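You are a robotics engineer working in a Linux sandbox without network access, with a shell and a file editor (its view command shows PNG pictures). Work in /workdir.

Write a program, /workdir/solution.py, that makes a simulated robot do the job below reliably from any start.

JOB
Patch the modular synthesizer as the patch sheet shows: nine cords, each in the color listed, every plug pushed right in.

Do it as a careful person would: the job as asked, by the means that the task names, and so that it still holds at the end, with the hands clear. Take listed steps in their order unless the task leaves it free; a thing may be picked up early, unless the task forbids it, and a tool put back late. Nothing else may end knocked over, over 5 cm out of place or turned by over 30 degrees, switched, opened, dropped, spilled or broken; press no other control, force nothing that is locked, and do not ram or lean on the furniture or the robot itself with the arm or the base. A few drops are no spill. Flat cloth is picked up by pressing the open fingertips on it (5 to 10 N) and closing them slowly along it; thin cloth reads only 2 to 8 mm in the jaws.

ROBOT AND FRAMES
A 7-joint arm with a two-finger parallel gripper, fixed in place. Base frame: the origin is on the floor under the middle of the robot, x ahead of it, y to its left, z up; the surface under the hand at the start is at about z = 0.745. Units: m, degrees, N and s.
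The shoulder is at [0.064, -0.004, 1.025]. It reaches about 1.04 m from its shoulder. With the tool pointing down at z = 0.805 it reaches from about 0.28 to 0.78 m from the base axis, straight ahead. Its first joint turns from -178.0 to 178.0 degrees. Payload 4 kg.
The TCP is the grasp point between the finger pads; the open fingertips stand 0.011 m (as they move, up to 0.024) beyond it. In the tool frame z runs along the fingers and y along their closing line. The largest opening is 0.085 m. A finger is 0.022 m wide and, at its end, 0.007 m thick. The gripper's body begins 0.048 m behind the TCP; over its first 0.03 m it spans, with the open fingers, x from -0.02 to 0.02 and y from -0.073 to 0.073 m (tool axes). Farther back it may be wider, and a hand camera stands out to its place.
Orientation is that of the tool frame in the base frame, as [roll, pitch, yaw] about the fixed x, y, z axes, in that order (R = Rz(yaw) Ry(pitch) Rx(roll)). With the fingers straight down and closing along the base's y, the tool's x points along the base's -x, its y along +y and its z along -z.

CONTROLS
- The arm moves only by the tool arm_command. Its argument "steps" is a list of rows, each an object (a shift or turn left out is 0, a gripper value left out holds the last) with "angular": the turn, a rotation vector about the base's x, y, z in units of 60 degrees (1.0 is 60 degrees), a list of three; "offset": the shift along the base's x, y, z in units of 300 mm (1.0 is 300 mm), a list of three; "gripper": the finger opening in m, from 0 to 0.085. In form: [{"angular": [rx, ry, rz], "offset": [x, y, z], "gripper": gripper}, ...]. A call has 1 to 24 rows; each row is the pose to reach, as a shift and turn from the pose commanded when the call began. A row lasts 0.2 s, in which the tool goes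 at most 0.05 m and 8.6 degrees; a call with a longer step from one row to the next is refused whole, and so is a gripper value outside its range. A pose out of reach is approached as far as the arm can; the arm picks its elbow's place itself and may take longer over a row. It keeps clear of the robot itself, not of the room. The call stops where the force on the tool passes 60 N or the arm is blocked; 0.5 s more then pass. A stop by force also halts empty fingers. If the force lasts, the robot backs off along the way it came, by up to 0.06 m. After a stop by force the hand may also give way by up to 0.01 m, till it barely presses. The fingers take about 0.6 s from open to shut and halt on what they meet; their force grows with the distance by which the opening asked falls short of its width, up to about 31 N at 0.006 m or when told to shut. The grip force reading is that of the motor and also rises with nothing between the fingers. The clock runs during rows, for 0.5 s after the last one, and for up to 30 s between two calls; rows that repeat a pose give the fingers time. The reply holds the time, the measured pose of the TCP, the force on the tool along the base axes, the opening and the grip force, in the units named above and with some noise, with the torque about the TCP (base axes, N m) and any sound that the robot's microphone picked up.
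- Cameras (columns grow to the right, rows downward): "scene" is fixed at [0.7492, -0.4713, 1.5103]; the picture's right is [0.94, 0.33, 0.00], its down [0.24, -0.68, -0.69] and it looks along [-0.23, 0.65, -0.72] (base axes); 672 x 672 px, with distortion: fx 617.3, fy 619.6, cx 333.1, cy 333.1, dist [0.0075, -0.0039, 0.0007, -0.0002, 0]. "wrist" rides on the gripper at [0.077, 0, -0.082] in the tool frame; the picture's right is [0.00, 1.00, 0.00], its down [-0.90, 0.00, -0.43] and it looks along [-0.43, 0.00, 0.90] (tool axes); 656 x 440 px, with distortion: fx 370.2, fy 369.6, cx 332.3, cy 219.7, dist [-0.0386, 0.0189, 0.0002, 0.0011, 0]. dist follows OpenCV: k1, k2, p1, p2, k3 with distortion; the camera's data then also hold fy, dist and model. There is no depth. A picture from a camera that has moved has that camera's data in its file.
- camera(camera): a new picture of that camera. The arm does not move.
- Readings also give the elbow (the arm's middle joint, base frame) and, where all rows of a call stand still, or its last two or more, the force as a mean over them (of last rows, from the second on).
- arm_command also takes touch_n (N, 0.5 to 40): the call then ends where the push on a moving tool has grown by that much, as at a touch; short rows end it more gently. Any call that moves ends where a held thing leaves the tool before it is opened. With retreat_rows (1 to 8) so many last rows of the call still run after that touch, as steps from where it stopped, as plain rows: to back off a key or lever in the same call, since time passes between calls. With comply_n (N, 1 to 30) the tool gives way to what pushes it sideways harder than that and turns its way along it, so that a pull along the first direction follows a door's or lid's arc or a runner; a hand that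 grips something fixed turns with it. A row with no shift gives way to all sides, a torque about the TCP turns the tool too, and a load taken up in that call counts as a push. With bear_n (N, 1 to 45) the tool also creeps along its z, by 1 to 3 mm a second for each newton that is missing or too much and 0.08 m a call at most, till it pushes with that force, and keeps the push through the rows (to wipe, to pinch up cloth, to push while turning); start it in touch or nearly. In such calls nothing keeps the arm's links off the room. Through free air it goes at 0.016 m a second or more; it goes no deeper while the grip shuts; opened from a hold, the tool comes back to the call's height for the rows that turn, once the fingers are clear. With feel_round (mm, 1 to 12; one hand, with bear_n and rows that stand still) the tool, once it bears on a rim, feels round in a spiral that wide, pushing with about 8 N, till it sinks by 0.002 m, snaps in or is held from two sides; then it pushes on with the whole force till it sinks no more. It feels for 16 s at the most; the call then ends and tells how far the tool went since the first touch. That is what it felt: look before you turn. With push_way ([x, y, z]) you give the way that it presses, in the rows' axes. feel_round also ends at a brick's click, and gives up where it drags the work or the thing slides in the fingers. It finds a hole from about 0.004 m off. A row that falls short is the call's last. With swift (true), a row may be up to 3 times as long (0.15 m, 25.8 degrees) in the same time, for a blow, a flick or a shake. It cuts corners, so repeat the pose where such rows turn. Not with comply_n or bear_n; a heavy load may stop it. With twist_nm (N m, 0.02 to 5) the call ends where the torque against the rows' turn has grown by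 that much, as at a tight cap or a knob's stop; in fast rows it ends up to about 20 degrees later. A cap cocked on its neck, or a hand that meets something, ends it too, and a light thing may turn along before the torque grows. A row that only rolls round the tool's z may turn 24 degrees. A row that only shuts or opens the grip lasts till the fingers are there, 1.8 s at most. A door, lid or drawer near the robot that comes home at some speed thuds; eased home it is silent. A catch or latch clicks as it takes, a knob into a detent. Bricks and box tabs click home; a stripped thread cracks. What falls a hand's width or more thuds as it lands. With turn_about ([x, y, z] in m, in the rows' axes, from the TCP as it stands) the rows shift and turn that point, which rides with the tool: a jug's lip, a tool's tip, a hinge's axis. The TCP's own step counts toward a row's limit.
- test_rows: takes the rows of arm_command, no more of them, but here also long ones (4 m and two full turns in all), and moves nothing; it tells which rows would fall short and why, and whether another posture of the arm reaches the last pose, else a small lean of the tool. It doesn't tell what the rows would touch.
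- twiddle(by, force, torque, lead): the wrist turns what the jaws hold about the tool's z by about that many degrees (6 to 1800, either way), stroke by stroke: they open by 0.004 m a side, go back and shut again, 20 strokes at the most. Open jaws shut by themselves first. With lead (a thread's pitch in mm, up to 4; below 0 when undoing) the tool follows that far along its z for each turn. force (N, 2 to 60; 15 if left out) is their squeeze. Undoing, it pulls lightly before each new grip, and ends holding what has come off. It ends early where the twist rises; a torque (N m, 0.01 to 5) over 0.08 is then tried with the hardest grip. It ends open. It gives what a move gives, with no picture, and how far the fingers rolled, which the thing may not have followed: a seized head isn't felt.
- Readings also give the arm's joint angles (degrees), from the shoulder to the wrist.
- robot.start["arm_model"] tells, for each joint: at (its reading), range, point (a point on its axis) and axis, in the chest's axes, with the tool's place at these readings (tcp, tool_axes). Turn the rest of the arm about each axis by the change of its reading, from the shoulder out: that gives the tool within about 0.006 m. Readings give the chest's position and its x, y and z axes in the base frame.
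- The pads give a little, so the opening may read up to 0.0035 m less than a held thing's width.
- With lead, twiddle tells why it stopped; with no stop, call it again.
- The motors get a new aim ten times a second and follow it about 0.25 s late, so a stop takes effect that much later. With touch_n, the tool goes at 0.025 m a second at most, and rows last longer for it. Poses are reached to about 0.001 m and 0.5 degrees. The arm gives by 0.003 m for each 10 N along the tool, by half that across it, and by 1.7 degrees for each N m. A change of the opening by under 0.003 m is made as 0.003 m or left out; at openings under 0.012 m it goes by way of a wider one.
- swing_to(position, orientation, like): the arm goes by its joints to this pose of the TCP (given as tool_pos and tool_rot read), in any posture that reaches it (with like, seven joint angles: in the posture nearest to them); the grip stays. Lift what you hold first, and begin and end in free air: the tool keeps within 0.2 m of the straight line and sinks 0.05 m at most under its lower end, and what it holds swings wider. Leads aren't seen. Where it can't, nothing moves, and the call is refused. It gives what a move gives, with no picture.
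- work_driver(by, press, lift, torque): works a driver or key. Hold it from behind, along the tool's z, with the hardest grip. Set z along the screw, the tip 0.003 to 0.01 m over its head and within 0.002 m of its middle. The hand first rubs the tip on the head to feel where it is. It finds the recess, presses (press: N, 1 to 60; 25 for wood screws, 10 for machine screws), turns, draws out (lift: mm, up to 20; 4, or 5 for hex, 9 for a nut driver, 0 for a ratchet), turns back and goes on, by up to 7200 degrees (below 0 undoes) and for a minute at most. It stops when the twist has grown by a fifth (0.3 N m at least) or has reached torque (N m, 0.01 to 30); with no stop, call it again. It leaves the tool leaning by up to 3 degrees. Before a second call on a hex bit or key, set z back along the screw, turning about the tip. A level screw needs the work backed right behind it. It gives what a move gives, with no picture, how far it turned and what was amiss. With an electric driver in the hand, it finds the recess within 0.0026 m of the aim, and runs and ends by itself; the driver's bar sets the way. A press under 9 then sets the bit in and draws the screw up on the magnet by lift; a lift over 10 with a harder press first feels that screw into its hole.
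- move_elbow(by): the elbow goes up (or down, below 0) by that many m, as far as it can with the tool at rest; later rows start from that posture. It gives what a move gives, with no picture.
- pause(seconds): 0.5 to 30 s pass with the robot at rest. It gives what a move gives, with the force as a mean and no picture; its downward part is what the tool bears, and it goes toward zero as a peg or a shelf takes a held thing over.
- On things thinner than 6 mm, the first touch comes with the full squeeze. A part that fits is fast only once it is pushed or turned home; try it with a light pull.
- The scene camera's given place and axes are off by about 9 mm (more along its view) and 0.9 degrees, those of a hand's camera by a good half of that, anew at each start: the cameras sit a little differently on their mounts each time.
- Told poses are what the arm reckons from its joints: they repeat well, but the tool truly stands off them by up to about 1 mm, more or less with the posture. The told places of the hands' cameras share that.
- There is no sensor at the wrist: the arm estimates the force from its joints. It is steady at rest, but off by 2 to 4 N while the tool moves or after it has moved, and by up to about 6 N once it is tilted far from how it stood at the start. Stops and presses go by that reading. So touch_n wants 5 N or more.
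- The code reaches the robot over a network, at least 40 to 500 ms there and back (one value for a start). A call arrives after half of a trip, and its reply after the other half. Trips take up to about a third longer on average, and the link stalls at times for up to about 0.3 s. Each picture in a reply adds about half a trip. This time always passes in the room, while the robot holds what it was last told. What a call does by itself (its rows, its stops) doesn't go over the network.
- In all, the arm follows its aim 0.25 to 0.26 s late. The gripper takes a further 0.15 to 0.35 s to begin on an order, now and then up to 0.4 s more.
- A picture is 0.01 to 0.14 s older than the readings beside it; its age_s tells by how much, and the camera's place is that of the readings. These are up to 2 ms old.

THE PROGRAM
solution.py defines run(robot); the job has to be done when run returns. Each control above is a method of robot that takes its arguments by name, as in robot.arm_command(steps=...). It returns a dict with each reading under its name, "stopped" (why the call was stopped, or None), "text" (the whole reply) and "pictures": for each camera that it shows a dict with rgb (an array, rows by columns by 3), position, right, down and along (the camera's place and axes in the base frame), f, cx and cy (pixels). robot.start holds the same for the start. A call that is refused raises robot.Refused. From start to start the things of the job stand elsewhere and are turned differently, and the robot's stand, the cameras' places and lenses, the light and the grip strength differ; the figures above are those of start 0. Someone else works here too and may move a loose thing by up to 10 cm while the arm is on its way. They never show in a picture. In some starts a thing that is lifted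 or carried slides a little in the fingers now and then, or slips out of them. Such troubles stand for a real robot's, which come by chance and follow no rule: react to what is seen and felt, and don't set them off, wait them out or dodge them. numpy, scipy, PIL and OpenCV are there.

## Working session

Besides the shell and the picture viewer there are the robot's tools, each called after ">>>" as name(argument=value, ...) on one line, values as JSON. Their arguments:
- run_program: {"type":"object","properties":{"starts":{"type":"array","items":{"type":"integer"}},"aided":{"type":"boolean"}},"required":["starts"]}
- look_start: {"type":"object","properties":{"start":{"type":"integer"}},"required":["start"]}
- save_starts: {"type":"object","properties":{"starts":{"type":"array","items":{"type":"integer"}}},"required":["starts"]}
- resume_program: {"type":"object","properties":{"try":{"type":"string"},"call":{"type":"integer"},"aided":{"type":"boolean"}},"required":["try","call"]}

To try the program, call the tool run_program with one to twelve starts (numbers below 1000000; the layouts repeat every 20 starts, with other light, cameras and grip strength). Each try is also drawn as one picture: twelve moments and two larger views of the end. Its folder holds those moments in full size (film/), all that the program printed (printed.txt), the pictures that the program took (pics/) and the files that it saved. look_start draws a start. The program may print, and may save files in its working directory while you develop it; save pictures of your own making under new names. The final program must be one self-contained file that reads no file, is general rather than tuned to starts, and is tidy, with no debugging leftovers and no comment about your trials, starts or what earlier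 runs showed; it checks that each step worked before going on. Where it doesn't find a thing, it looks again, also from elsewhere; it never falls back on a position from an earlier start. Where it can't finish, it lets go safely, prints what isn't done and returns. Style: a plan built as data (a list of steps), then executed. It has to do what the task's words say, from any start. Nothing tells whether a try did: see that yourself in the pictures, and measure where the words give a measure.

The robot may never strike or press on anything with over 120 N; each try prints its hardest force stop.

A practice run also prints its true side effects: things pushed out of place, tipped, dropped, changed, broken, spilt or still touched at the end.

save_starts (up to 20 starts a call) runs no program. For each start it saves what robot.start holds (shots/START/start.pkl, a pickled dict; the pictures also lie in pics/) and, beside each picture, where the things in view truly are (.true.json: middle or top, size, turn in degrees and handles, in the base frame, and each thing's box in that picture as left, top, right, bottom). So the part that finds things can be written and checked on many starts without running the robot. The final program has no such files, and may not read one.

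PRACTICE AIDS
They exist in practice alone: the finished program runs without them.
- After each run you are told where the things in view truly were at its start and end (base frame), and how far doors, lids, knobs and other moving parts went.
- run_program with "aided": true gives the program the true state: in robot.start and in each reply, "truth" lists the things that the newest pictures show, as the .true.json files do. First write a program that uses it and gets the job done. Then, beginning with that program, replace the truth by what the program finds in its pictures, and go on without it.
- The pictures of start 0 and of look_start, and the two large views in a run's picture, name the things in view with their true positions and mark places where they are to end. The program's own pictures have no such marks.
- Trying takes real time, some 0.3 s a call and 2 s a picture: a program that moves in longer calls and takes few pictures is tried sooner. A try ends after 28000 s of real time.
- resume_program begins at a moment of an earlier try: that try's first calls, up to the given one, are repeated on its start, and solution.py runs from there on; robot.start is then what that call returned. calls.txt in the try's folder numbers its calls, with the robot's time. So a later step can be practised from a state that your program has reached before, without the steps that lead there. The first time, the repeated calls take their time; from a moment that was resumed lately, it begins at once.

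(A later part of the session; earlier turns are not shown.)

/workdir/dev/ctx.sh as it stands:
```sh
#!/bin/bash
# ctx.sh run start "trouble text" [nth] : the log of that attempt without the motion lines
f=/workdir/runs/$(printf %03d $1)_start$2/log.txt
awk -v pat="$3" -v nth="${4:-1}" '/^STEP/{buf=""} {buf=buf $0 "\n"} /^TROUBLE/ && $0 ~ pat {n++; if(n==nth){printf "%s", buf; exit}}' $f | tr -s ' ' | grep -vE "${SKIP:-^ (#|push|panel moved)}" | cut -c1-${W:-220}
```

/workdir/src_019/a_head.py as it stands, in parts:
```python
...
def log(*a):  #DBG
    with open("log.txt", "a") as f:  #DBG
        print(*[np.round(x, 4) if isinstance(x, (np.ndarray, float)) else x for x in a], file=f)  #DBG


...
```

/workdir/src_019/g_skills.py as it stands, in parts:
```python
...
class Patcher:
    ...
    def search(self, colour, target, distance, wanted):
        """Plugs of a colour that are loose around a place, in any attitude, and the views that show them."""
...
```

```bash
cd /workdir; cat dev/m.py dev/z.py; grep -h "hover overhang" runs/019_start*/log.txt | sort | uniq -c; grep -h "^  overhang" runs/019_start*/log.txt | sort | uniq -c
```

```text
import sys,cv2,numpy as np,glob,os
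# m.py run start cols scale n1 n2 ...
d=glob.glob(f'/workdir/runs/{int(sys.argv[1]):03d}_start{sys.argv[2]}')[0]; cols,sc=int(sys.argv[3]),float(sys.argv[4]); ims=[]
crop=[int(k) for k in os.environ.get('CROP','0,0,672,672').split(',')]
wc=[int(k) for k in os.environ.get('WCROP','0,0,656,440').split(',')]; W,H=wc[2]-wc[0],wc[3]-wc[1]
names=sys.argv[5:] or [os.path.basename(f)[:4] for f in sorted(glob.glob(d+'/d/*.png'))]
if len(names)==1 and '-' in names[0]:
    a,b=map(int,names[0].split('-')); names=[os.path.basename(f)[:4] for f in sorted(glob.glob(d+'/d/*.png')) if a<=int(os.path.basename(f)[:4])<=b]
for n in names:
    f=glob.glob(f'{d}/d/{int(n):04d}*.png')[0]; im=cv2.imread(f)
    if f.endswith('s.png'):
        im=im[crop[1]:crop[3],crop[0]:crop[2]]; k=min(W/im.shape[1],H/im.shape[0]); im=cv2.resize(im,None,fx=k,fy=k,interpolation=cv2.INTER_CUBIC)
        im=cv2.copyMakeBorder(im,0,H-im.shape[0],0,W-im.shape[1],0)
    else: im=im[wc[1]:wc[3],wc[0]:wc[2]]
    im=(255*(im/255.)**0.8).astype('uint8')
    im=cv2.resize(im,None,fx=sc,fy=sc,interpolation=cv2.INTER_AREA if sc<1 else cv2.INTER_CUBIC); cv2.putText(im,str(int(n)),(5,18),0,.6,(0,255,0),2); ims.append(im)
while len(ims)%cols: ims.append(ims[0]*0)
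cv2.imwrite('/workdir/v/a.png',np.vstack([np.hstack(ims[i:i+cols]) for i in range(0,len(ims),cols)]))
import sys,glob,cv2,numpy as np
run,s=int(sys.argv[1]),sys.argv[2]; ims=[]
for n in sys.argv[3:]:
    im=cv2.imread(f'/workdir/runs/{run:03d}_start{s}/d/{int(n):04d}.png')[130:400,210:470]; im=cv2.resize((255*(im/255.)**0.75).astype('uint8'),None,fx=1.3,fy=1.3,interpolation=cv2.INTER_CUBIC); cv2.putText(im,n,(3,16),0,.6,(0,255,0),2); ims.append(im)
cols=min(4,len(ims))
while len(ims)%cols: ims.append(ims[0]*0)
cv2.imwrite('/workdir/v/a.png',np.vstack([np.hstack(ims[i:i+cols]) for i in range(0,len(ims),cols)]))
    217   hover overhang 0.0
     12   hover overhang 0.0005
      3   hover overhang 0.001
      3   hover overhang 0.0015
      1   hover overhang 0.002
      1   hover overhang 0.0025
      1   hover overhang 0.003
      2   hover overhang 0.0035
      1   hover overhang 0.0075
      1   hover overhang 0.009
      9   overhang False 0.0
      4   overhang False 0.0005
      2   overhang False 0.0015
    110   overhang True 0.0
     64   overhang True 0.0005
     37   overhang True 0.001
     18   overhang True 0.0015
      7   overhang True 0.002
      3   overhang True 0.0025
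      1   overhang True 0.0035
      1   overhang True 0.0045
      1   overhang True 0.007
```

```bash
cd /workdir/dev; python3 z.py 019 62 1294 1297 1307 1309 1335 1337 1340 1364
```

```text
(no output)
```

View /workdir/v/a.png

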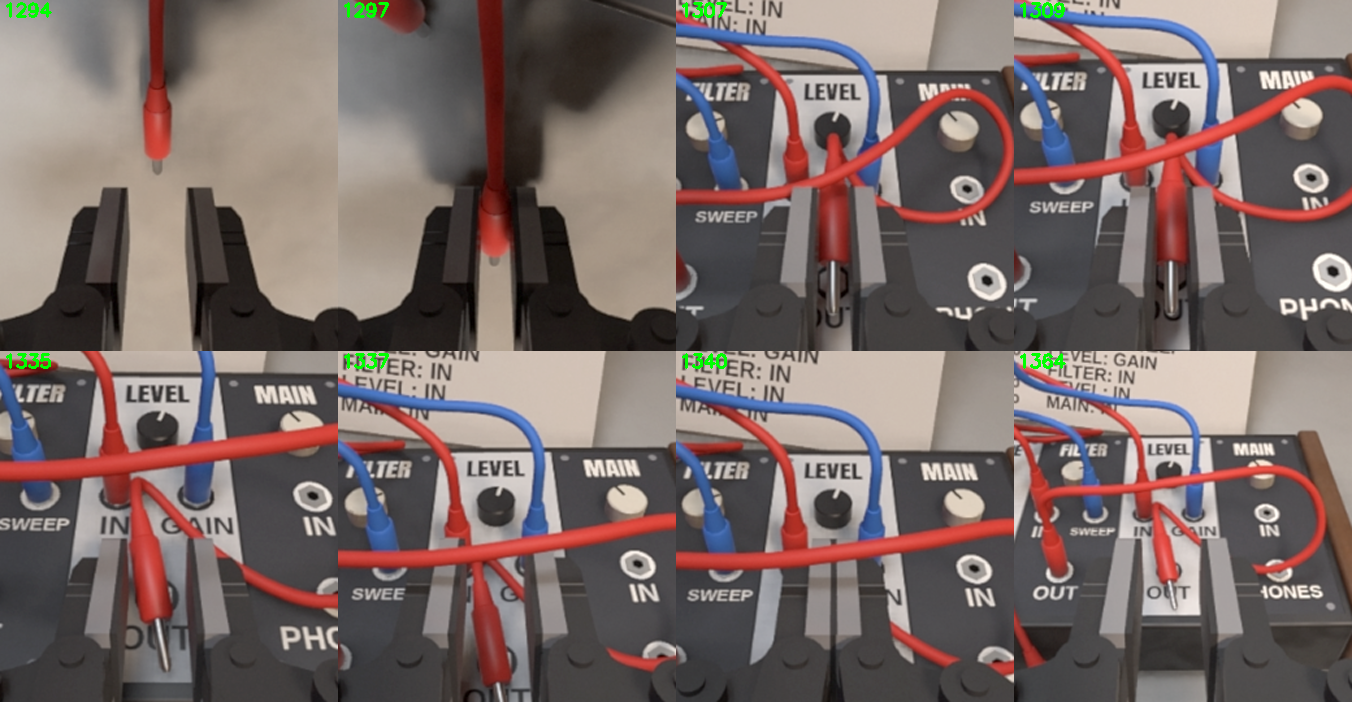

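```bash
cd /workdir/dev; ls ../runs/019_start62/d | grep "s.png" | tr '\n' ' '; sed -n 1957,2004p ../runs/019_start62/log.txt | tr -s ' ' | grep -vE "^ #" | cut -c1-200; CROP=230,130,530,430 python3 m.py 019 62 3 0.66 1290 1292 1302 1305 1307 1364
```

```text
0002s.png 0041s.png 0044s.png 0098s.png 0263s.png 0266s.png 0310s.png 0431s.png 0434s.png 0482s.png 0542s.png 0545s.png 0601s.png 0648s.png 0651s.png 0702s.png 0748s.png 0775s.png 0778s.png 0849s.png 0903s.png 0906s.png 0959s.png 1034s.png 1037s.png 1089s.png 1124s.png 1160s.png 1163s.png 1187s.png 1215s.png 1302s.png 1305s.png 1365s.png 1396s.png 1417s.png 1456s.png 1481s.png 1525s.png 1556s.png 1576s.png 1601s.png 1646s.png 1688s.png 1716s.png 1739s.png 1742s.png 1794s.png 1828s.png 1864s.png 1905s.png 1950s.png 1953s.png 1956s.png 2065s.png 2095s.png 2119s.png 2141s.png 2169s.png 2191s.png 2194s.png 2246s.png 2276s.png 2302s.png 2328s.png 2351s.png 2377s.png STEP put a red plug into LEVEL: OUT 1
 swings 20.0 4
 panel moved [-0.2936 0.0959 -0.2593] 1 0.9966
survey [1270, 1272, 1274] [('r', 113, -136, False, 0), ('r', 123, -138, False, 0), ('r', 89, -74, False, 0), ('r', 75, -75, False, 0)]
 cord [ 0.1131 -0.1365] 18.6625 10.1561
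 cord [ 0.1226 -0.1377] 19.8 10.3161
 cord [ 0.0887 -0.0742] inf 10.3521
 cord [ 0.0752 -0.0751] inf 10.1001
 choices []
 swings 8.0 2
 panel moved [ 0.0619 -0.0201 -0.0253] 1 0.9932
survey [1276, 1278, 1280, 1282, 1284, 1288] [('r', 118, -137, False, 0), ('r', 63, -86, False, 0), ('r', 89, -74, False, 0), ('r', 76, -75, False, 0)]
 cord [ 0.118 -0.1374] 8.0 10.2735
 cord [ 0.063 -0.0856] inf 9.8169
 cord [ 0.089 -0.0737] inf 10.3504
 cord [ 0.0755 -0.0752] inf 10.1028
 choices [18.7]
 free fit [1290, 1292] gaps [-0.5 1.9 11.8] tilt -24.4 misfit 0.27 spread 48
```

View /workdir/v/a.png

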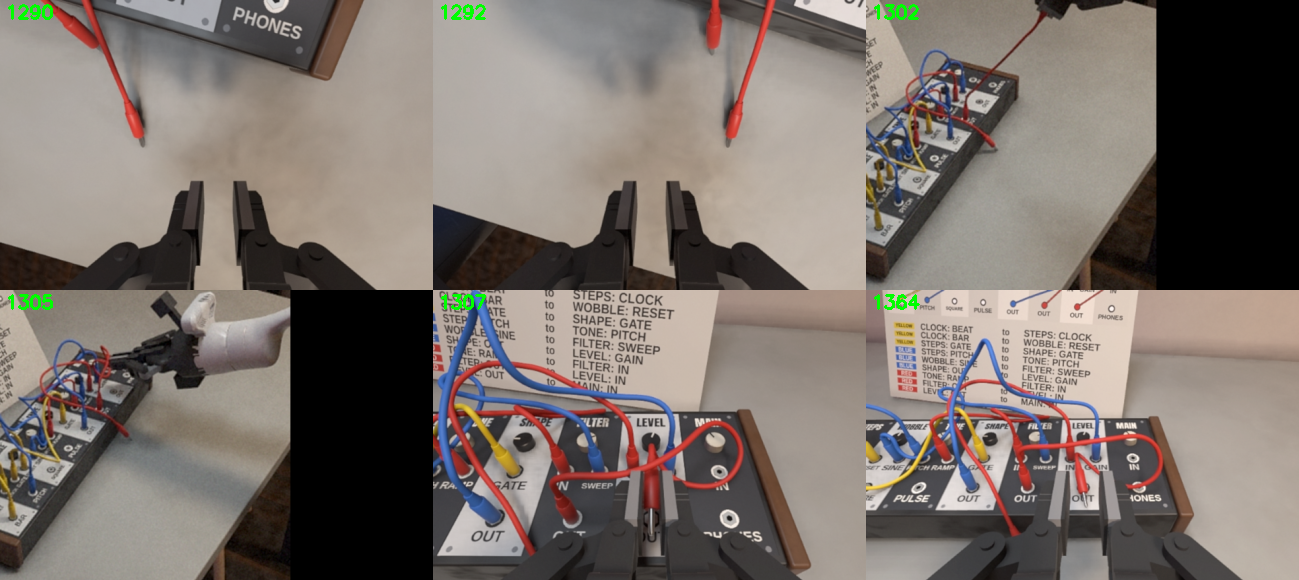

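```bash
cd /workdir/dev; CROP=200,60,600,460 WCROP=0,0,400,400 python3 m.py 019 62 4 0.82 98 263 266 310 542 545 601 648 651 702 775 778; grep -E "^(STEP|survey)|choices|^   cord" ../runs/019_start62/log.txt | sed -n 8,22p | cut -c1-520
```

```text
   cord [-0.3565 -0.1569] 0.0 3.2219
  choices [3.5, 13.8, 3.2, 13.8, 3.2]
STEP put a yellow plug into STEPS: CLOCK 2
STEP put a red plug into TONE: RAMP 1
survey [126, 128, 130, 134, 136] [('y', -61, -113, True, 0), ('b', -138, -224, True, 0), ('b', -294, 39, True, 0), ('y', -62, -149, True, 0), ('r', 30, -260, True, 0), ('y', 294, -167, True, 0), ('y', 295, -131, True, 0), ('b', -295, 3, True, 0), ('r', -315, -60, True, 0), ('r', 43, -226, True, 0), ('b', -144, -260, True, 0), ('r', -56, -225, True, 0), ('b', 277, -256, False, 0), ('r', -52, -189, True, 0), ('b', 292, -224, False, 0), ('r', -305, -95, True, 0)]
   cord [ 0.0297 -0.2598] 0.0 4.9884
   cord [-0.3148 -0.0602] 0.0 3.6002
   cord [ 0.043  -0.2259] 8.0 4.9875
   cord [-0.0558 -0.2246] 0.0 4.2984
   cord [-0.0522 -0.1888] 0.0 4.3004
   cord [-0.305  -0.0951] 0.0 3.6005
  choices [5.3, 3.9, 13.3, 4.6, 4.6, 3.9]
STEP put a red plug into FILTER: IN 2
STEP put a blue plug into WOBBLE: SINE 1
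survey [345, 347, 349, 351, 355] [('y', -60, -113, True, 0), ('b', -293, 39, True, 0), ('y', 294, -167, True, 0), ('r', 30, -260, True, 0), ('b', -293, 3, True, 0), ('b', -138, -224, True, 0), ('y', 296, -131, True, 0), ('y', -62, -149, True, 0), ('b', 292, -224, False, 0), ('b', -144, -260, True, 0), ('r', -52, -189, True, 0), ('b', 277, -256, False, 0), ('r', -56, -225, True, 0), ('r', 43, -226, True, 0)]
```

View /workdir/v/a.png

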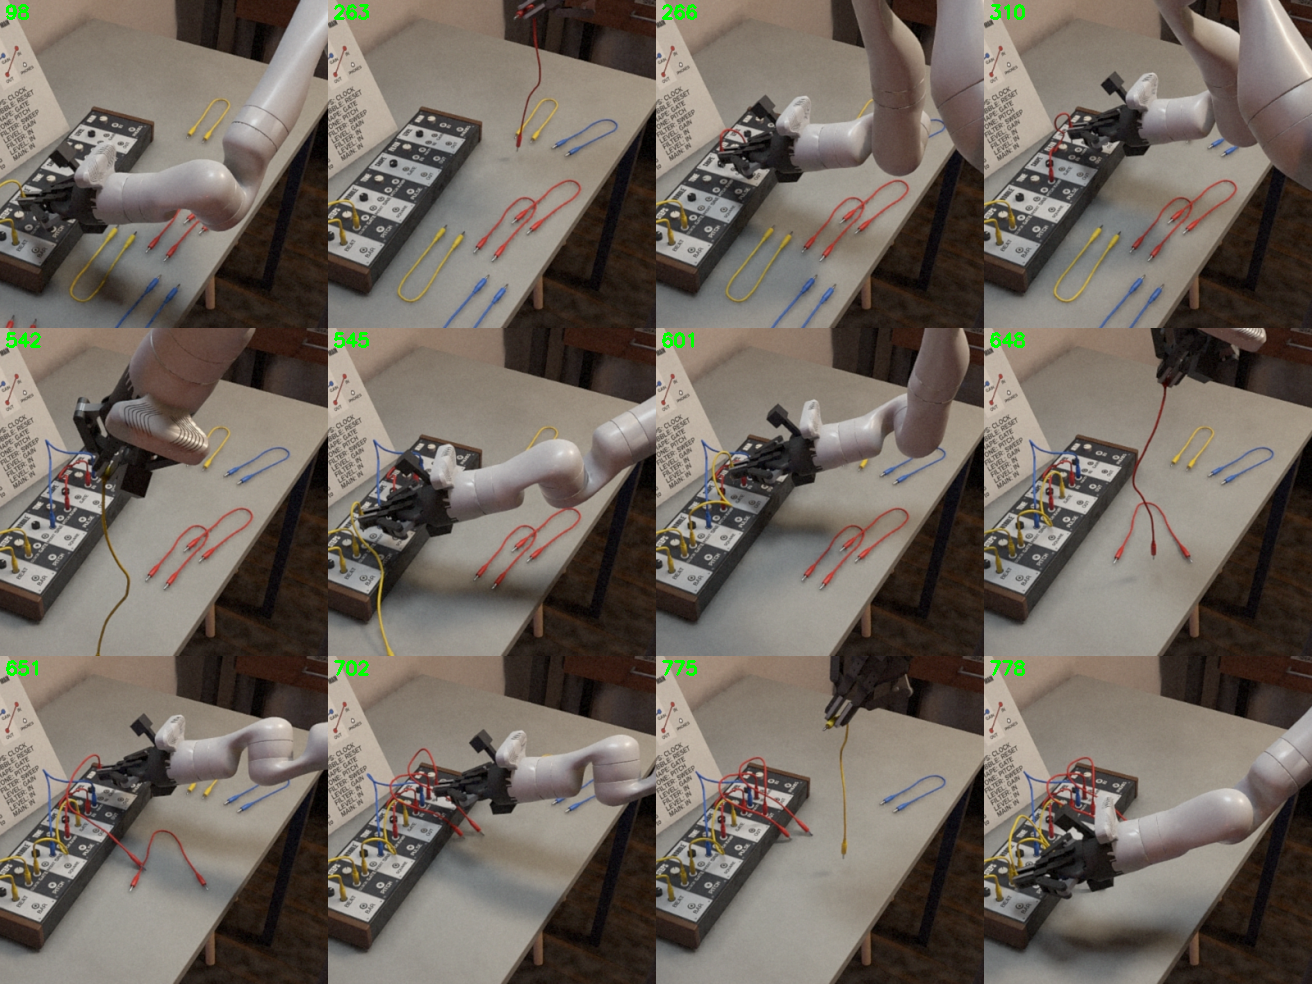

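```bash
cd /workdir; f=runs/019_start67/log.txt; n=$(grep -n "STEP put a red plug into LEVEL: IN 1" $f | head -1 | cut -d: -f1); tail -n +$n $f | grep -E "^(TROUBLE|RESULT|UNPLUG|STEP|  search|  sure|  landing|  take)|overhang|scene" | tr -s ' ' | cut -c1-230 | head -90
```

```text
STEP put a red plug into LEVEL: IN 1
 take [ 128. -166. -46.] [-0.8 -0.59 -0. ] misfit 0.20 near 0.22 68 1 [ 0. -0. 1.] 0.0
 overhang True 0.0
 landing [-0.0264 -0.1826 -0.0508] 0.2948
 #722 scene
 #725 scene
TROUBLE the panel is not where it was 
 #728 scene
STEP put a red plug into LEVEL: IN 1
 search [738, 740, 742] [ 252. -107. -48.][-0.7 0.7 -0.1]0.38 [ 175. -111. -46.][ 0.5 0.8 -0.3]0.44
 take [ 251. -106. -46.] [-0.75 0.65 -0.05] misfit 0.25 near 0.31 60 1 [-0. 0. 1.] 16.5
 overhang True 0.0
 landing [ 0.2694 -0.1826 -0.0508] 3.5624
 #767 scene
 #770 scene
 hover overhang 0.0
TROUBLE the plug gives way in the fingers 
 #776 scene
STEP put a red plug into LEVEL: IN 1
 search [785, 787, 789] [ 282. -124. -45.][ 0.9 -0.4 0. ]0.29 [ 286. -155. -44.][0.2 1. 0. ]0.47
 take [ 282. -124. -46.] [ 0.89 -0.45 -0. ] misfit 0.21 near 0.16 68 1 [-0. 0. 1.] 16.1
 overhang True 0.0
 landing [-0.0264 -0.1826 -0.0508] 0.2948
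 #815 scene
 #818 scene
 hover overhang 0.0
RESULT LEVEL: IN snap (0, 0) load 16.8 surface None
STEP put a red plug into FILTER: OUT 2
 search [849, 851, 853] [ 98. -83. -46.][ 1. 0.1 -0.1]0.42
 sure []
 search [855, 857, 859] [ 98. -83. -47.][ 1. 0.1 -0.1]0.39
 sure [[98.0, -83.0, -47.0]]
UNPLUG LEVEL: IN 0.0092 0.018
 landing [-0.0662 -0.1414 -0.0508] 3.9429
 #886 scene
 #889 scene
 hover overhang 0.0
RESULT LEVEL: IN snap (0, 0) load 16.4 surface None
TROUBLE the cord had to be laid anew 
 #918 scene
STEP put a red plug into FILTER: OUT 2
 search [927, 929, 931] [ 80. -82. -46.][ 1. 0.1 -0.2]0.37
 sure [[80.0, -82.0, -46.0]]
UNPLUG LEVEL: IN 0.0092 0.0188
 landing [ 0.2694 -0.1826 -0.0508] 4.3162
 #954 scene
 #957 scene
 hover overhang 0.0015
RESULT LEVEL: IN snap (0, 0) load 19.7 surface None
TROUBLE the cord had to be laid anew 
 #990 scene
STEP put a red plug into FILTER: OUT 2
 search [1000, 1002, 1004]
 sure []
 search [1006, 1008, 1010]
 sure []
 search [1012, 1014, 1016]
 sure []
UNPLUG LEVEL: IN 0.0092 0.0179
 landing [-0.0264 -0.1826 -0.0508] 6.2948
 #1042 scene
 #1045 scene
 hover overhang 0.0
RESULT LEVEL: IN snap (0, 0) load 20.1 surface None
TROUBLE the cord had to be laid anew 
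 #1082 scene
STEP put a red plug into FILTER: OUT 2
 search [1088, 1090, 1092] [ 80. -97. -44.][ 0.9 -0.1 -0.4]0.34
 sure []
 search [1094, 1096, 1098] [ 80. -96. -45.][ 0.9 -0.2 -0.4]0.40
 sure [[80.0, -97.0, -44.0]]
 take [ 80. -96. -45.] [ 0.92 -0.19 -0.34] misfit 0.44 near 0.53 68 1 [-0.13 -0.45 0.88] 7.328
 overhang True 0.0005
 #1112 scene
 hover overhang 0.0
RESULT FILTER: OUT NO SNAP (0, 0) load 19.7 surface None
RESULT2 FILTER: OUT NO SNAP load 0.0 0.0097 0.0097
RESULT2 FILTER: OUT NO SNAP load 0.0 0.0092 0.0092
RESULT2 FILTER: OUT NO SNAP load 0.0 0.0092 0.0092
TROUBLE the plug does not stand in the jack 
 #1177 scene
STEP put a red plug into FILTER: OUT 2
 search [1183, 1185, 1187] [ 69. -74. -42.][ 0.8 0. -0.6]0.42
 sure [[69.0, -74.0, -42.0]]
UNPLUG LEVEL: IN 0.0092 0.0193
 landing [-0.0264 -0.1826 -0.0508] 6.2948
 #1209 scene
 #1212 scene
 hover overhang 0.0
RESULT LEVEL: IN snap (0, 0) load 17.4 surface None
```

```bash
cd /workdir/dev; CROP=200,60,600,460 WCROP=0,0,400,400 python3 m.py 019 67 4 0.82 722 725 728 767 770 776 815 818 886 889 918 990;  grep -n -B6 "the panel is not where" ../runs/019_start67/log.txt | tr -s ' ' | cut -c1-200
```

```text
1050- #723 rows14 t=851.0 w=1481 [0.5777, 0.2433, 0.9803] [-0.5 0.5 -0.2] F [-0.5, 0.7, -1.0] 0.0092 [ -3 26 -41 102 43 32 90]
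1051- #724 rows20 t=855.7 w=1493 [0.6552, 0.2723, 0.8618] [-0.8 0.4 0.8] F [-0.1, -0.4, 0.4] 0.0092 [-25 71 -56 115 9 -37 56]
1052- #725 scene
1053- #726 rows3 t=857.3 w=1497 [0.6549, 0.2723, 0.848] [-1.1 0.4 1. ] F [1.6, -1.9, 0.3] 0.0092 [-25 73 -56 115 10 -38 56]
1054- #727 look [-1.6 -0. 0.1] [-0.1 -0.4 -0.1]
1055- panel moved [ 5.142 9.3258 -1.697 ] 3 0.2878
1056:TROUBLE the panel is not where it was 
```

View /workdir/v/a.png

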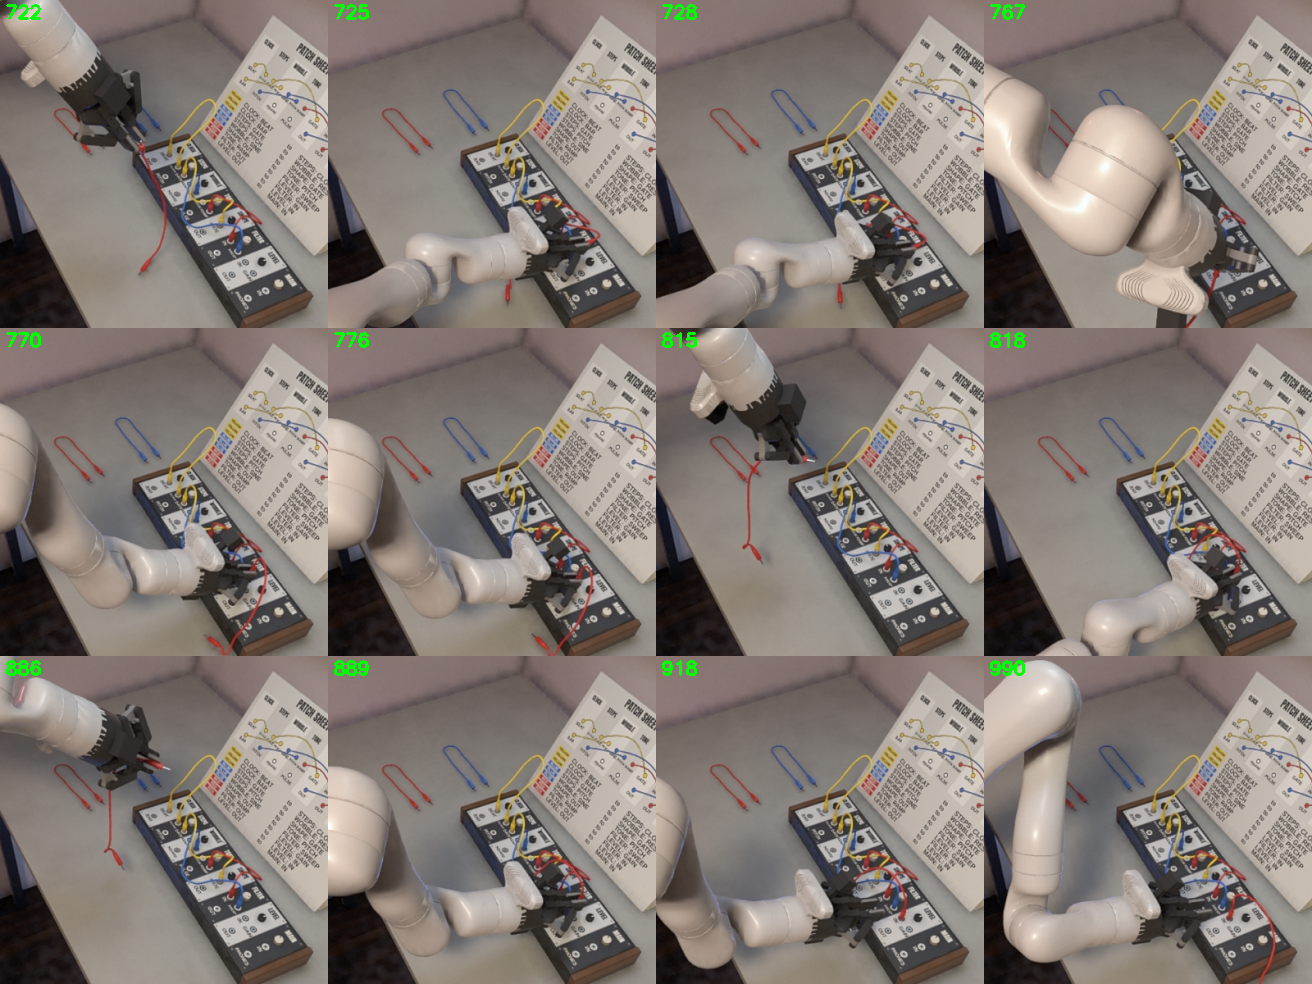

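```bash
cd /workdir; cat > dev/gw.py <<'EOF'
import glob,re,sys
for f in sorted(glob.glob('/workdir/runs/01[789]_start*/log.txt')):
    L=open(f).read().split('\n')
    for i,l in enumerate(L):
        if l.startswith('TROUBLE the plug gives way') or l.startswith('TROUBLE the plug has moved') or l.startswith('TROUBLE the plug does not stand') or l.startswith('TROUBLE the pin does not'):
            j=max(k for k in range(i) if L[k].startswith('STEP')); seg=L[j:i]
            held=[s for s in seg if s.startswith('  held')]; pushes=[s for s in seg if s.startswith('   push')]
            looks=[re.search(r'#(\d+)',s).group(1) for s in seg if ' look ' in s]
            hv=[k for k,s in enumerate(seg) if 'hover overhang' in s]
            hl=[re.search(r'#(\d+)',s).group(1) for s in seg[:hv[-1]] if ' look ' in s][-1] if hv else None
            print(f.split('/')[-2],L[j][11:],'|',l[17:27],'w',held[-1].split()[-2] if held else None,'hover',hl,seg[hv[-1]].split()[-1] if hv else '',len(pushes),[p.split()[-1] for p in pushes[:1]+pushes[-2:]],re.sub(' +',' ',pushes[-1][8:]) if pushes else '')
EOF
python3 dev/gw.py | cut -c1-230
```

```text
017_start32 red plug into LEVEL: OUT 0 | does not s w 0.0091 hover None  18 ['0.0091', '0.0091', '0.0091'] [-0.7 -0.5 -7.4] [ 2.1 1.5 15.1] [ 0.4 -3.6 19.6] 0.0091
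018_start41 red plug into FILTER: IN 2 | oes not fi w None hover None  95 ['0.0091', '0.0091', '0.0091'] [-0. 0.8 -4.3] [-0.2 4.5 11.7] [-1.5 2. 11.8] 0.0091
018_start41 blue plug into TONE: PITCH 2 | gives way  w 0.0095 hover None  1 ['0.0091', '0.0091'] [-0. -0.1 5.3] [-0. -0.1 0.2] [-1.2 0.4 -0.3] 0.0091
018_start46 yellow plug into STEPS: CLOCK 2 | oes not fi w 0.0093 hover None  64 ['0.0093', '0.0093', '0.0093'] [ 0.1 1.9 -1.4] [0.3 1.5 4.6] [5.4 3.2 6.2] 0.0093
018_start53 yellow plug into CLOCK: BAR 1 | gives way  w 0.0096 hover None  1 ['0.0092', '0.0092'] [-0.6 0.3 5.5] [-0.3 0.3 0.6] [ 1.3 -1.6 -0.3] 0.0092
019_start62 blue plug into TONE: PITCH 2 | gives way  w 0.0092 hover 1093 0.0 23 ['0.0092', '0.0092', '0.0088'] [-0.2 -0.4 -4.5] [1.6 1.5 9.5] [ 5.7 1.5 10.8] 0.0088
019_start62 red plug into LEVEL: OUT 1 | does not s w 0.0092 hover 1309 0.0035 19 ['0.0092', '0.0092', '0.0092'] [-0.5 0.2 -8. ] [-0. 2.7 13.8] [ 2.5 3.3 17.9] 0.0092
019_start62 red plug into LEVEL: OUT 1 | does not s w 0.0092 hover 1746 0.001 15 ['0.0092', '0.0092', '0.0092'] [-0.1 0.2 -8.6] [0.5 0.7 7.3] [ 6.7 -0.9 8.1] 0.0092
019_start62 red plug into LEVEL: OUT 1 | does not s w 0.0092 hover 2198 0.0 15 ['0.0092', '0.0092', '0.0092'] [-0.1 -0.1 -7.9] [1.7 0.3 7.5] [ 5.2 2.7 11.4] 0.0092
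019_start63 yellow plug into WOBBLE: RESET 2 | gives way  w 0.0096 hover 993 0.0 1 ['0.0091', '0.0091'] [-0.1 -0.1 5.3] [ 0.1 -0. 0.3] [ 0. -1.6 6. ] 0.0091
019_start64 blue plug into TONE: PITCH 2 | has moved  w 0.0094 hover 1136 0.0075 0 [] 
019_start67 blue plug into FILTER: SWEEP 2 | gives way  w 0.0097 hover 492 0.0 1 ['0.0092', '0.0092'] [0.1 0.2 4.6] [ 0.1 -0.1 0.3] [-0.6 -0.2 -1.3] 0.0092
019_start67 red plug into LEVEL: IN 1 | gives way  w 0.0097 hover 774 0.0 1 ['0.0092', '0.0092'] [0.7 0.2 5.6] [0.6 0.1 0.1] [-0.1 0.1 0.6] 0.0092
019_start67 red plug into FILTER: OUT 2 | does not s w 0.0092 hover 1116 0.0 20 ['0.0092', '0.0092', '0.0092'] [-0. -1. -9.2] [ 1.7 7.7 16.4] [ 1.3 6.2 20.1] 0.0092
019_start72 red plug into LEVEL: OUT 1 | does not s w 0.0092 hover 1082 0.0 13 ['0.0096', '0.0092', '0.0092'] [ 0.2 -0.1 -8.4] [1.2 0.1 2.8] [0.8 1.5 8. ] 0.0092
019_start73 yellow plug into WOBBLE: RESET 2 | gives way  w 0.0096 hover 957 0.0 4 ['0.0096', '0.0096', '0.0092'] [-0.1 -0.6 -0.6] [-0.2 -0.3 -0.5] [ 2.2 0.6 -1.2] 0.0092
019_start74 yellow plug into CLOCK: BEAT 1 | gives way  w 0.0092 hover 49 0.0 21 ['0.0092', '0.0092', '0.0088'] [-0. 1.1 -1.8] [-0.3 0.7 0.2] [1. 1.4 3. ] 0.0088
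019_start74 blue plug into SHAPE: OUT 1 | gives way  w 0.0092 hover 1033 0.0 18 ['0.0092', '0.0092', '0.0088'] [1.1 2.4 2.9] [1. 0.2 0.9] [1.8 0.6 1.5] 0.0088
019_start76 red plug into LEVEL: OUT 1 | has moved  w 0.0092 hover 1255 0.009 0 [] 
019_start77 yellow plug into STEPS: CLOCK 2 | gives way  w 0.0096 hover 203 0.0 1 ['0.0092', '0.0092'] [-0.5 -0. 5. ] [-0.4 -0. 0. ] [ 1.2 -1.2 -1.1] 0.0092
019_start77 red plug into LEVEL: IN 1 | gives way  w 0.0096 hover 648 0.0 1 ['0.0092', '0.0092'] [0.5 0.3 5.5] [0.2 0. 0. ] [ 3.7 -1.4 -3. ] 0.0092
```

```bash
cd /workdir/dev; cat > zz.py <<'EOF'
import sys,glob,cv2,numpy as np
# zz.py run:start:n ...
ims=[]
for a in sys.argv[1:]:
    run,s,n=a.split(':'); d=f'/workdir/runs/{int(run):03d}_start{s}/d'
    n=int(n); k=next(k for k in range(n,n+60) if glob.glob(f'{d}/{k:04d}.png'))
    im=cv2.imread(f'{d}/{k:04d}.png')[170:400,240:430]; im=cv2.resize((255*(im/255.)**0.75).astype('uint8'),None,fx=1.2,fy=1.2,interpolation=cv2.INTER_CUBIC); cv2.putText(im,f'{s}:{k}',(3,16),0,.6,(0,255,0),2); ims.append(im)
cols=min(6,len(ims))
while len(ims)%cols: ims.append(ims[0]*0)
cv2.imwrite('/workdir/v/a.png',np.vstack([np.hstack(ims[i:i+cols]) for i in range(0,len(ims),cols)]))
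EOF
python3 zz.py 19:62:1093 19:62:1094 19:74:49 19:74:50 19:74:1033 19:74:1034 19:72:1082 19:72:1083 19:67:1116 19:67:1117 19:62:1746 19:62:2198 19:64:1136 19:76:1255 19:63:993 19:67:492 19:77:648 19:62:1309; SKIP="^ (#|panel moved)" W=120 ./ctx.sh 19 74 "gives way" 1 | tail -24;  SKIP="^ (#|panel moved)" W=120 ./ctx.sh 19 72 "does not stand" 1 | tail -24
```

```text
 landing [-0.3925 -0.1175 -0.0508] 1.4
 hover overhang 0.0
 push [ 0.7 -0. 4.7] [ 0.6 -0. -0. ] [0.7 1.8 0.5] 0.0092
 push [-0.1 -0.2 2.6] [ 0.1 -0.2 -0.1] [1.6 1.5 0.2] 0.0092
 push [-0.1 -0.2 0.6] [ 0.1 -0.3 -0.1] [ 3.6 1.9 -0.2] 0.0092
 push [-0.5 0.2 -1. ] [-0.4 0. 0.3] [ 1.6 0.5 -0.3] 0.0092
 push [ 0. 0.8 -1.7] [-0.1 0.7 1.5] [1. 2.3 3.1] 0.0092
 push [-0. 1. -1.9] [-0.2 1.9 3.3] [1. 2. 4.7] 0.0092
 push [ 0.1 -1.2 4.2] [ 0.4 -0.3 0.3] [1.4 0.6 1.6] 0.0092
 push [ 0.1 -1. 2.2] [ 0.4 -0.7 0.3] [ 1.3 -0. 0.4] 0.0092
 push [-0.6 -0.5 -0. ] [-0.3 -0.7 0.1] [1.8 1. 0.9] 0.0092
 push [-0.3 0. -1.6] [-0.2 -0.3 0.5] [2.3 0.1 1.7] 0.0092
 push [-0. -0. -2.] [-0.1 -0.4 2. ] [ 2.4 -0.6 4.2] 0.0092
 push [-0.2 -0.1 -2.8] [-0.4 0.1 3.3] [ 1.3 -0.4 7.5] 0.0092
 push [-0.2 -0.3 -3.1] [-0.6 0.5 4.9] [ 2. -0.4 9.7] 0.0092
 push [-0.2 -0.1 -3.8] [-0.8 1.2 6.2] [ 2. -0.1 12.1] 0.0092
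 push [-0.2 -0.2 -4.2] [-1. 1.7 7.8] [ 2.8 0.2 13.2] 0.0092
 push [-0.3 -3. -5.8] [-1.3 -1.8 8.2] [ 1.6 -7.7 14.8] 0.0092
 push [-0.5 -2.7 -5.9] [-1.9 -2.2 10.2] [ 1.8 -11.1 19.2] 0.0092
 push [-0.4 -2.6 -5.9] [-2. -2.7 12.1] [ 0.7 -11.7 20.6] 0.0092
 push [-0.7 2.4 1.5] [-0.6 0.5 -0.5] [1.1 1.8 0.9] 0.0092
 push [-0.2 0.9 -0.8] [-0.4 0.1 -0.8] [1. 0.1 1.1] 0.0092
 push [-0. 1.1 -1.8] [-0.3 0.7 0.2] [1. 1.4 3. ] 0.0088
TROUBLE the plug gives way in the fingers 
 landing [-0.0527 -0.1795 -0.0508] 0.4189
 hover overhang 0.0
 push [0. 0.1 5. ] [ 0. -0.1 0. ] [-0.3 1. 1.1] 0.0096
 push [ 0.1 -0.3 3. ] [ 0.1 -0.5 -0. ] [-0.5 0.7 1.4] 0.0096
 push [ 0.5 -0.1 0.8] [ 0.6 -0.4 -0.2] [-0.5 1.1 1.7] 0.0096
 push [-0. -0. -1.6] [ 0.3 -0.3 -0.6] [-0.6 1.3 1.2] 0.0096
 push [ 0. 0.2 -3.3] [ 0.3 -0.1 -0.3] [-0.5 1.5 1.4] 0.0096
 push [ 0.2 0.1 -4.9] [ 0.5 -0.1 0. ] [-0.3 1. 0.5] 0.0096
 push [-0.3 0.4 -7.7] [ 0.1 0.2 -0.8] [-0.4 0.8 1. ] 0.0096
 push [ 0.9 -0.5 -1.7] [ 1.1 -0.3 -0.4] [-1. 1.2 1.4] 0.0096
 push [-0.2 -0. -4.1] [ 0.4 -0. -0.8] [-0.6 0.7 1. ] 0.0096
 push [-0. 0.2 -5.9] [ 0.4 0.2 -0.7] [-1.1 0.5 1.7] 0.0096
 push [ 0.3 -0.6 -6.8] [ 0.8 -0.5 0.4] [-1.1 -0. 4.8] 0.0096
 push [ 0.2 -0.2 -7.5] [ 0.9 -0.4 1.8] [-0.2 0.9 6.4] 0.0092
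 push [ 0.2 -0.1 -8.4] [1.2 0.1 2.8] [0.8 1.5 8. ] 0.0092
RESULT LEVEL: OUT NO SNAP (0, 0) load 7.1 surface None
 relief 0.0
RESULT2 LEVEL: OUT NO SNAP load 0.0 0.0 0.0
 relief 0.0
RESULT2 LEVEL: OUT NO SNAP load 0.0 0.0 0.0
 relief 0.0
RESULT2 LEVEL: OUT NO SNAP load 0.0 0.0 0.0
CHECK LEVEL: OUT [0.27] [0.27]
TROUBLE the plug does not stand in the jack 
```

View /workdir/v/a.png

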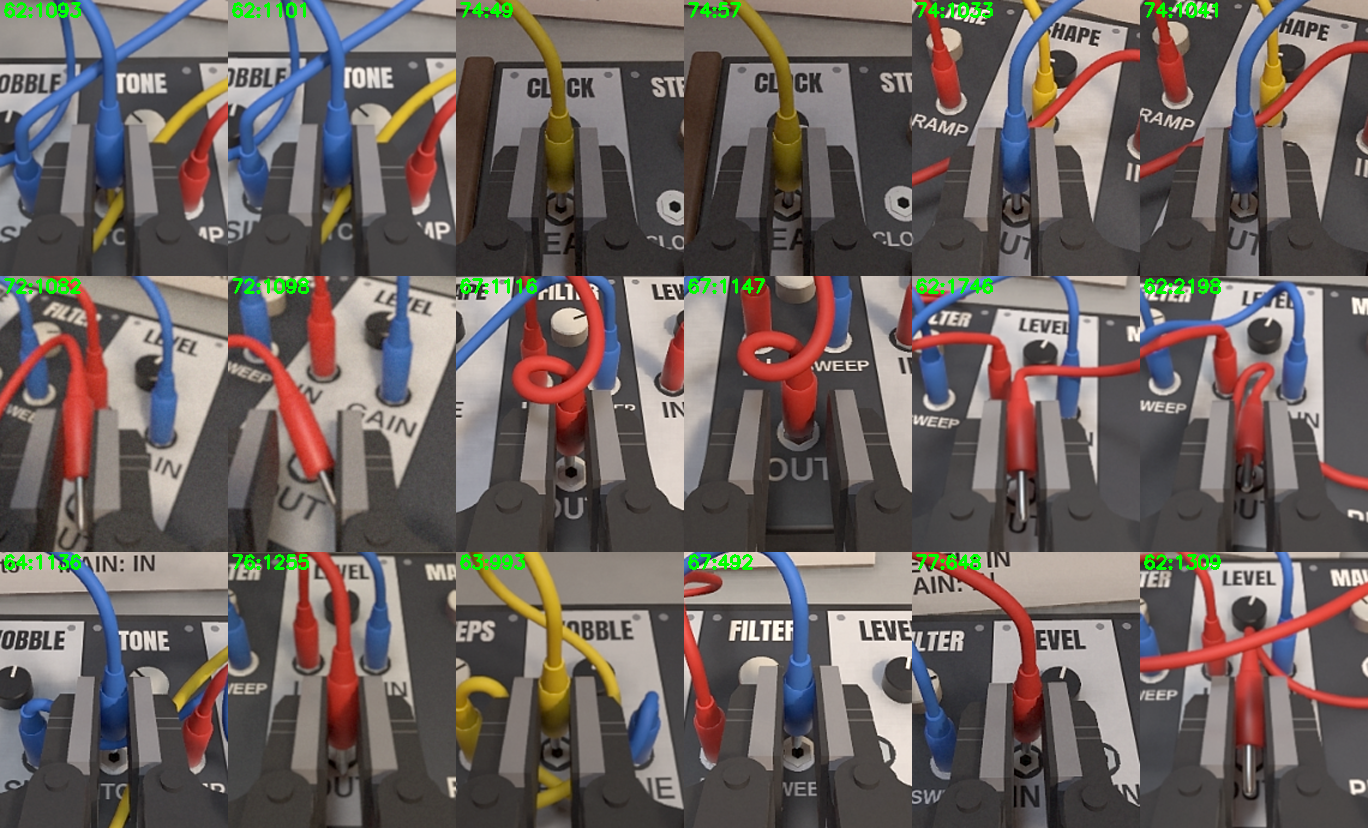

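```bash
cd /workdir/dev; for a in "72 does.not.stand" "76 has.moved"; do set -- $a; SKIP="^ (push|panel moved)" W=170 ./ctx.sh 19 $1 "$2" 1 | sed -n '/ take /,/hover over/p'; done
```

```text
 take [ 150. -140. -46.] [-0.88 -0.48 -0. ] misfit 0.27 near 0.22 76 1 [-0. 0. 1.] 1.8597
 #1068 rows4 t=1526.9 w=2594 [0.6073, 0.109, 0.7713] [0.4 0.8 0.5] F [-0.2, -1.7, 0.9] 0.0163 [ 26 64 42 65 -42 79 -2]
 #1069 rows1 t=1528.0 w=2595 [0.6073, 0.109, 0.7713] [0.4 0.8 0.5] F [-0.3, -1.7, 0.8] 0.0092 [ 26 64 42 65 -42 79 -2]
 #1070 look [0.5 0.3 0.3] [ 0.1 -0.1 -0.1]
 held [-0.014 0.0006 0.0264] [-0.9703 0.0013 0.2418] 0.0092 25.4
 #1071 rows3 t=1529.4 w=2598 [0.6067, 0.109, 0.8118] [-0.6 -0. 0.5] F [-0.4, -0.8, -0.5] 0.0092 [ 26 60 42 64 -40 82 -3]
 overhang True 0.0005
 paths 240 ok 20 best margin 24.1331
 #1072 test every row is in reach
 path 65 3.9541 14.6445 10.0846
 landing [-0.0527 -0.1795 -0.0508] 0.4189
 #1073 rows24 t=1535.7 w=2612 [0.7143, 0.0406, 1.0999] [-1.3 -0.4 0.1] F [-1.8, 1.0, 0.0] 0.0096 [ 5 29 11 65 -19 61 147]
 #1074 rows24 t=1541.1 w=2621 [0.4153, 0.1937, 1.1004] [-1.5 0.2 0.6] F [-0.3, -0.2, -0.4] 0.0096 [ 25 -6 -6 109 5 50 104]
 #1075 scene
 #1076 rows14 t=1544.8 w=2628 [0.5482, 0.1713, 0.9802] [-1.8 -0.5 0.4] F [0.1, 0.4, -0.9] 0.0096 [ 19 15 0 109 -2 27 121]
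 #1077 rows17 t=1548.8 w=2636 [0.644, 0.1754, 0.8605] [-0.5 0.1 1.7] F [-0.3, 0.4, -0.6] 0.0096 [-33 67 -32 97 -77 48 156]
 #1078 scene
 #1079 rows3 t=1550.3 w=2641 [0.643, 0.1752, 0.8463] [-1.5 -0.1 1.5] F [0.3, 1.6, 1.2] 0.0096 [-32 69 -32 97 -77 48 158]
 #1080 look [-1.3 -0.7 0.7] [ 0.2 -0.1 -0.2]
 #1081 rows3 t=1551.8 w=2645 [0.6434, 0.1762, 0.8366] [-0. 0.3 -0.2] F [0.1, 1.1, 0.9] 0.0096 [-32 70 -32 96 -77 48 159]
 #1082 look [-0.1 0.2 -0.2] [ 0.2 -0.1 -0.2]
 hover overhang 0.0
 take [ 30. -153. -46.] [-0.85 -0.53 -0. ] misfit 0.22 near 0.19 68 1 [-0. 0. 1.] 0.0
 #1241 rows4 t=1324.8 w=2459 [0.5786, 0.235, 0.7719] [-0.5 0.1 0.5] F [0.1, 0.4, 4.2] 0.0164 [ 30 68 34 52 -40 89 -15]
 #1242 rows1 t=1326.0 w=2460 [0.5785, 0.2351, 0.7719] [-0.6 0.2 0.5] F [0.2, 0.6, 4.6] 0.0092 [ 30 68 34 52 -40 89 -15]
 #1243 look [-0.2 0.2 0.3] [-0.2 0. 0.4]
 held [-0.012 -0.0001 0.0293] [-0.9272 -0.0075 0.3745] 0.0092 31.7
 #1244 rows3 t=1327.3 w=2463 [0.579, 0.2352, 0.8124] [0.5 0.1 0.5] F [1.0, -0.2, 1.3] 0.0092 [ 31 65 36 51 -40 93 -16]
 overhang True 0.0005
 paths 240 ok 59 best margin 12.6054
 #1245 test every row is in reach
 path 80 2.4827 10.9318 11.6804
 landing [-0.0527 -0.1795 -0.0508] 0.4189
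 #1246 rows24 t=1333.3 w=2476 [0.6077, 0.1446, 1.1003] [-1.1 0.8 -0. ] F [-1.6, -0.6, 0.6] 0.0092 [ 34 13 20 91 0 45 120]
 #1247 rows15 t=1336.9 w=2482 [0.4757, 0.2435, 1.1009] [-0.3 0.3 0.6] F [-0.5, -1.3, 1.6] 0.0092 [ 55 4 14 101 22 50 84]
 #1248 scene
 #1249 rows14 t=1340.3 w=2489 [0.6087, 0.2218, 0.9803] [-0.4 0.9 -0. ] F [-0.7, -0.8, 3.4] 0.0092 [36 24 12 99 13 28 99]
 #1250 rows18 t=1344.5 w=2499 [0.6975, 0.2284, 0.8617] [0. 0.6 0.4] F [-1.6, -0.7, 1.2] 0.0092 [-37 90 -79 108 -23 -28 109]
 #1251 scene
 #1252 rows3 t=1345.8 w=2504 [0.6972, 0.2285, 0.8484] [-0.3 0.7 1.1] F [-2.4, -1.0, 3.3] 0.0092 [-37 93 -79 108 -22 -29 110]
 #1253 look [-0.5 0.2 -0.1] [0.1 0. 0.2]
 #1254 rows3 t=1347.1 w=2508 [0.6969, 0.2274, 0.8385] [-0.5 -0.4 -0.7] F [-2.6, -0.8, 2.3] 0.0092 [-38 94 -78 107 -20 -29 110]
 #1255 look [-0.7 -0.2 -0.2] [0.1 0. 0.2]
 hover overhang 0.009
```

```bash
cd /workdir/dev; python3 - <<'EOF'
import cv2,numpy as np
ims=[]
for s,ns in ((72,(1070,1075,1078,1080)),(76,(1243,1248,1251,1253))):
    for n in ns:
        import glob
        f=glob.glob(f'/workdir/runs/019_start{s}/d/{n:04d}*.png')[0]; im=cv2.imread(f)
        im=im[0:440,110:550] if not f.endswith('s.png') else cv2.resize(im[0:560,60:620],(440,440))
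        im=cv2.resize((255*(im/255.)**0.8).astype('uint8'),(340,340),interpolation=cv2.INTER_AREA); cv2.putText(im,f'{s}:{n}',(3,16),0,.6,(0,255,0),2); ims.append(im)
cv2.imwrite('/workdir/v/a.png',np.vstack([np.hstack(ims[:4]),np.hstack(ims[4:])]))
EOF
grep -h -i "slid\|slip" /workdir/runs/019_start*/calls.txt | head -5; head -c 1500 /workdir/runs/019_start72/calls.txt; ls /workdir/runs/019_start72
```

```text
1 0.1 s camera
2 0.3 s camera
3 2.8 s arm_command
4 8.3 s arm_command
5 8.4 s camera
6 11.3 s arm_command
7 11.5 s camera
8 14.9 s arm_command
9 15.0 s camera
10 17.3 s arm_command
11 17.4 s camera
12 20.7 s arm_command
13 20.9 s camera
14 23.3 s arm_command
15 23.5 s camera
16 26.3 s arm_command
17 26.4 s camera
18 29.1 s arm_command
19 29.2 s camera
20 32.4 s swing_to
21 34.7 s swing_to
22 37.2 s swing_to
23 38.9 s arm_command
24 39.1 s camera
25 41.6 s arm_command
26 41.7 s camera
27 49.4 s arm_command
28 49.5 s camera
29 51.8 s arm_command
30 51.9 s camera
31 54.6 s arm_command
32 54.7 s camera
33 56.5 s arm_command
34 57.7 s arm_command
35 57.9 s camera
36 59.2 s arm_command
37 59.9 s test_rows
38 65.4 s arm_command
39 68.0 s arm_command
40 68.1 s camera
41 71.7 s arm_command
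42 76.8 s arm_command
43 77.0 s camera
44 78.3 s arm_command
45 78.5 s camera
46 79.8 s arm_command
47 80.0 s camera
48 80.9 s arm_command
49 81.8 s arm_command
50 82.6 s arm_command
51 83.4 s arm_command
52 84.3 s arm_command
53 85.2 s arm_command
54 86.0 s arm_command
55 86.8 s arm_command
56 87.7 s arm_command
57 88.5 s arm_command
58 89.3 s arm_command
59 90.2 s arm_command
60 91.0 s arm_command
61 92.1 s arm_command
62 93.4 s arm_command
63 93.5 s camera
64 98.0 s arm_command
65 98.1 s camera
66 101.6 s swing_to
67 104.2 s swing_to
68 106.8 s swing_to
69 109.5 s swing_to
70 111.2 s arm_command
71 111.4 s camera
72 115.2 s arm_command
73 115.3 s camera
74 118.4 s arm_command
75 118.5 s camera
76calls.txt
d
film
film.png
log.txt
pics
printed.txt
solution.py
```

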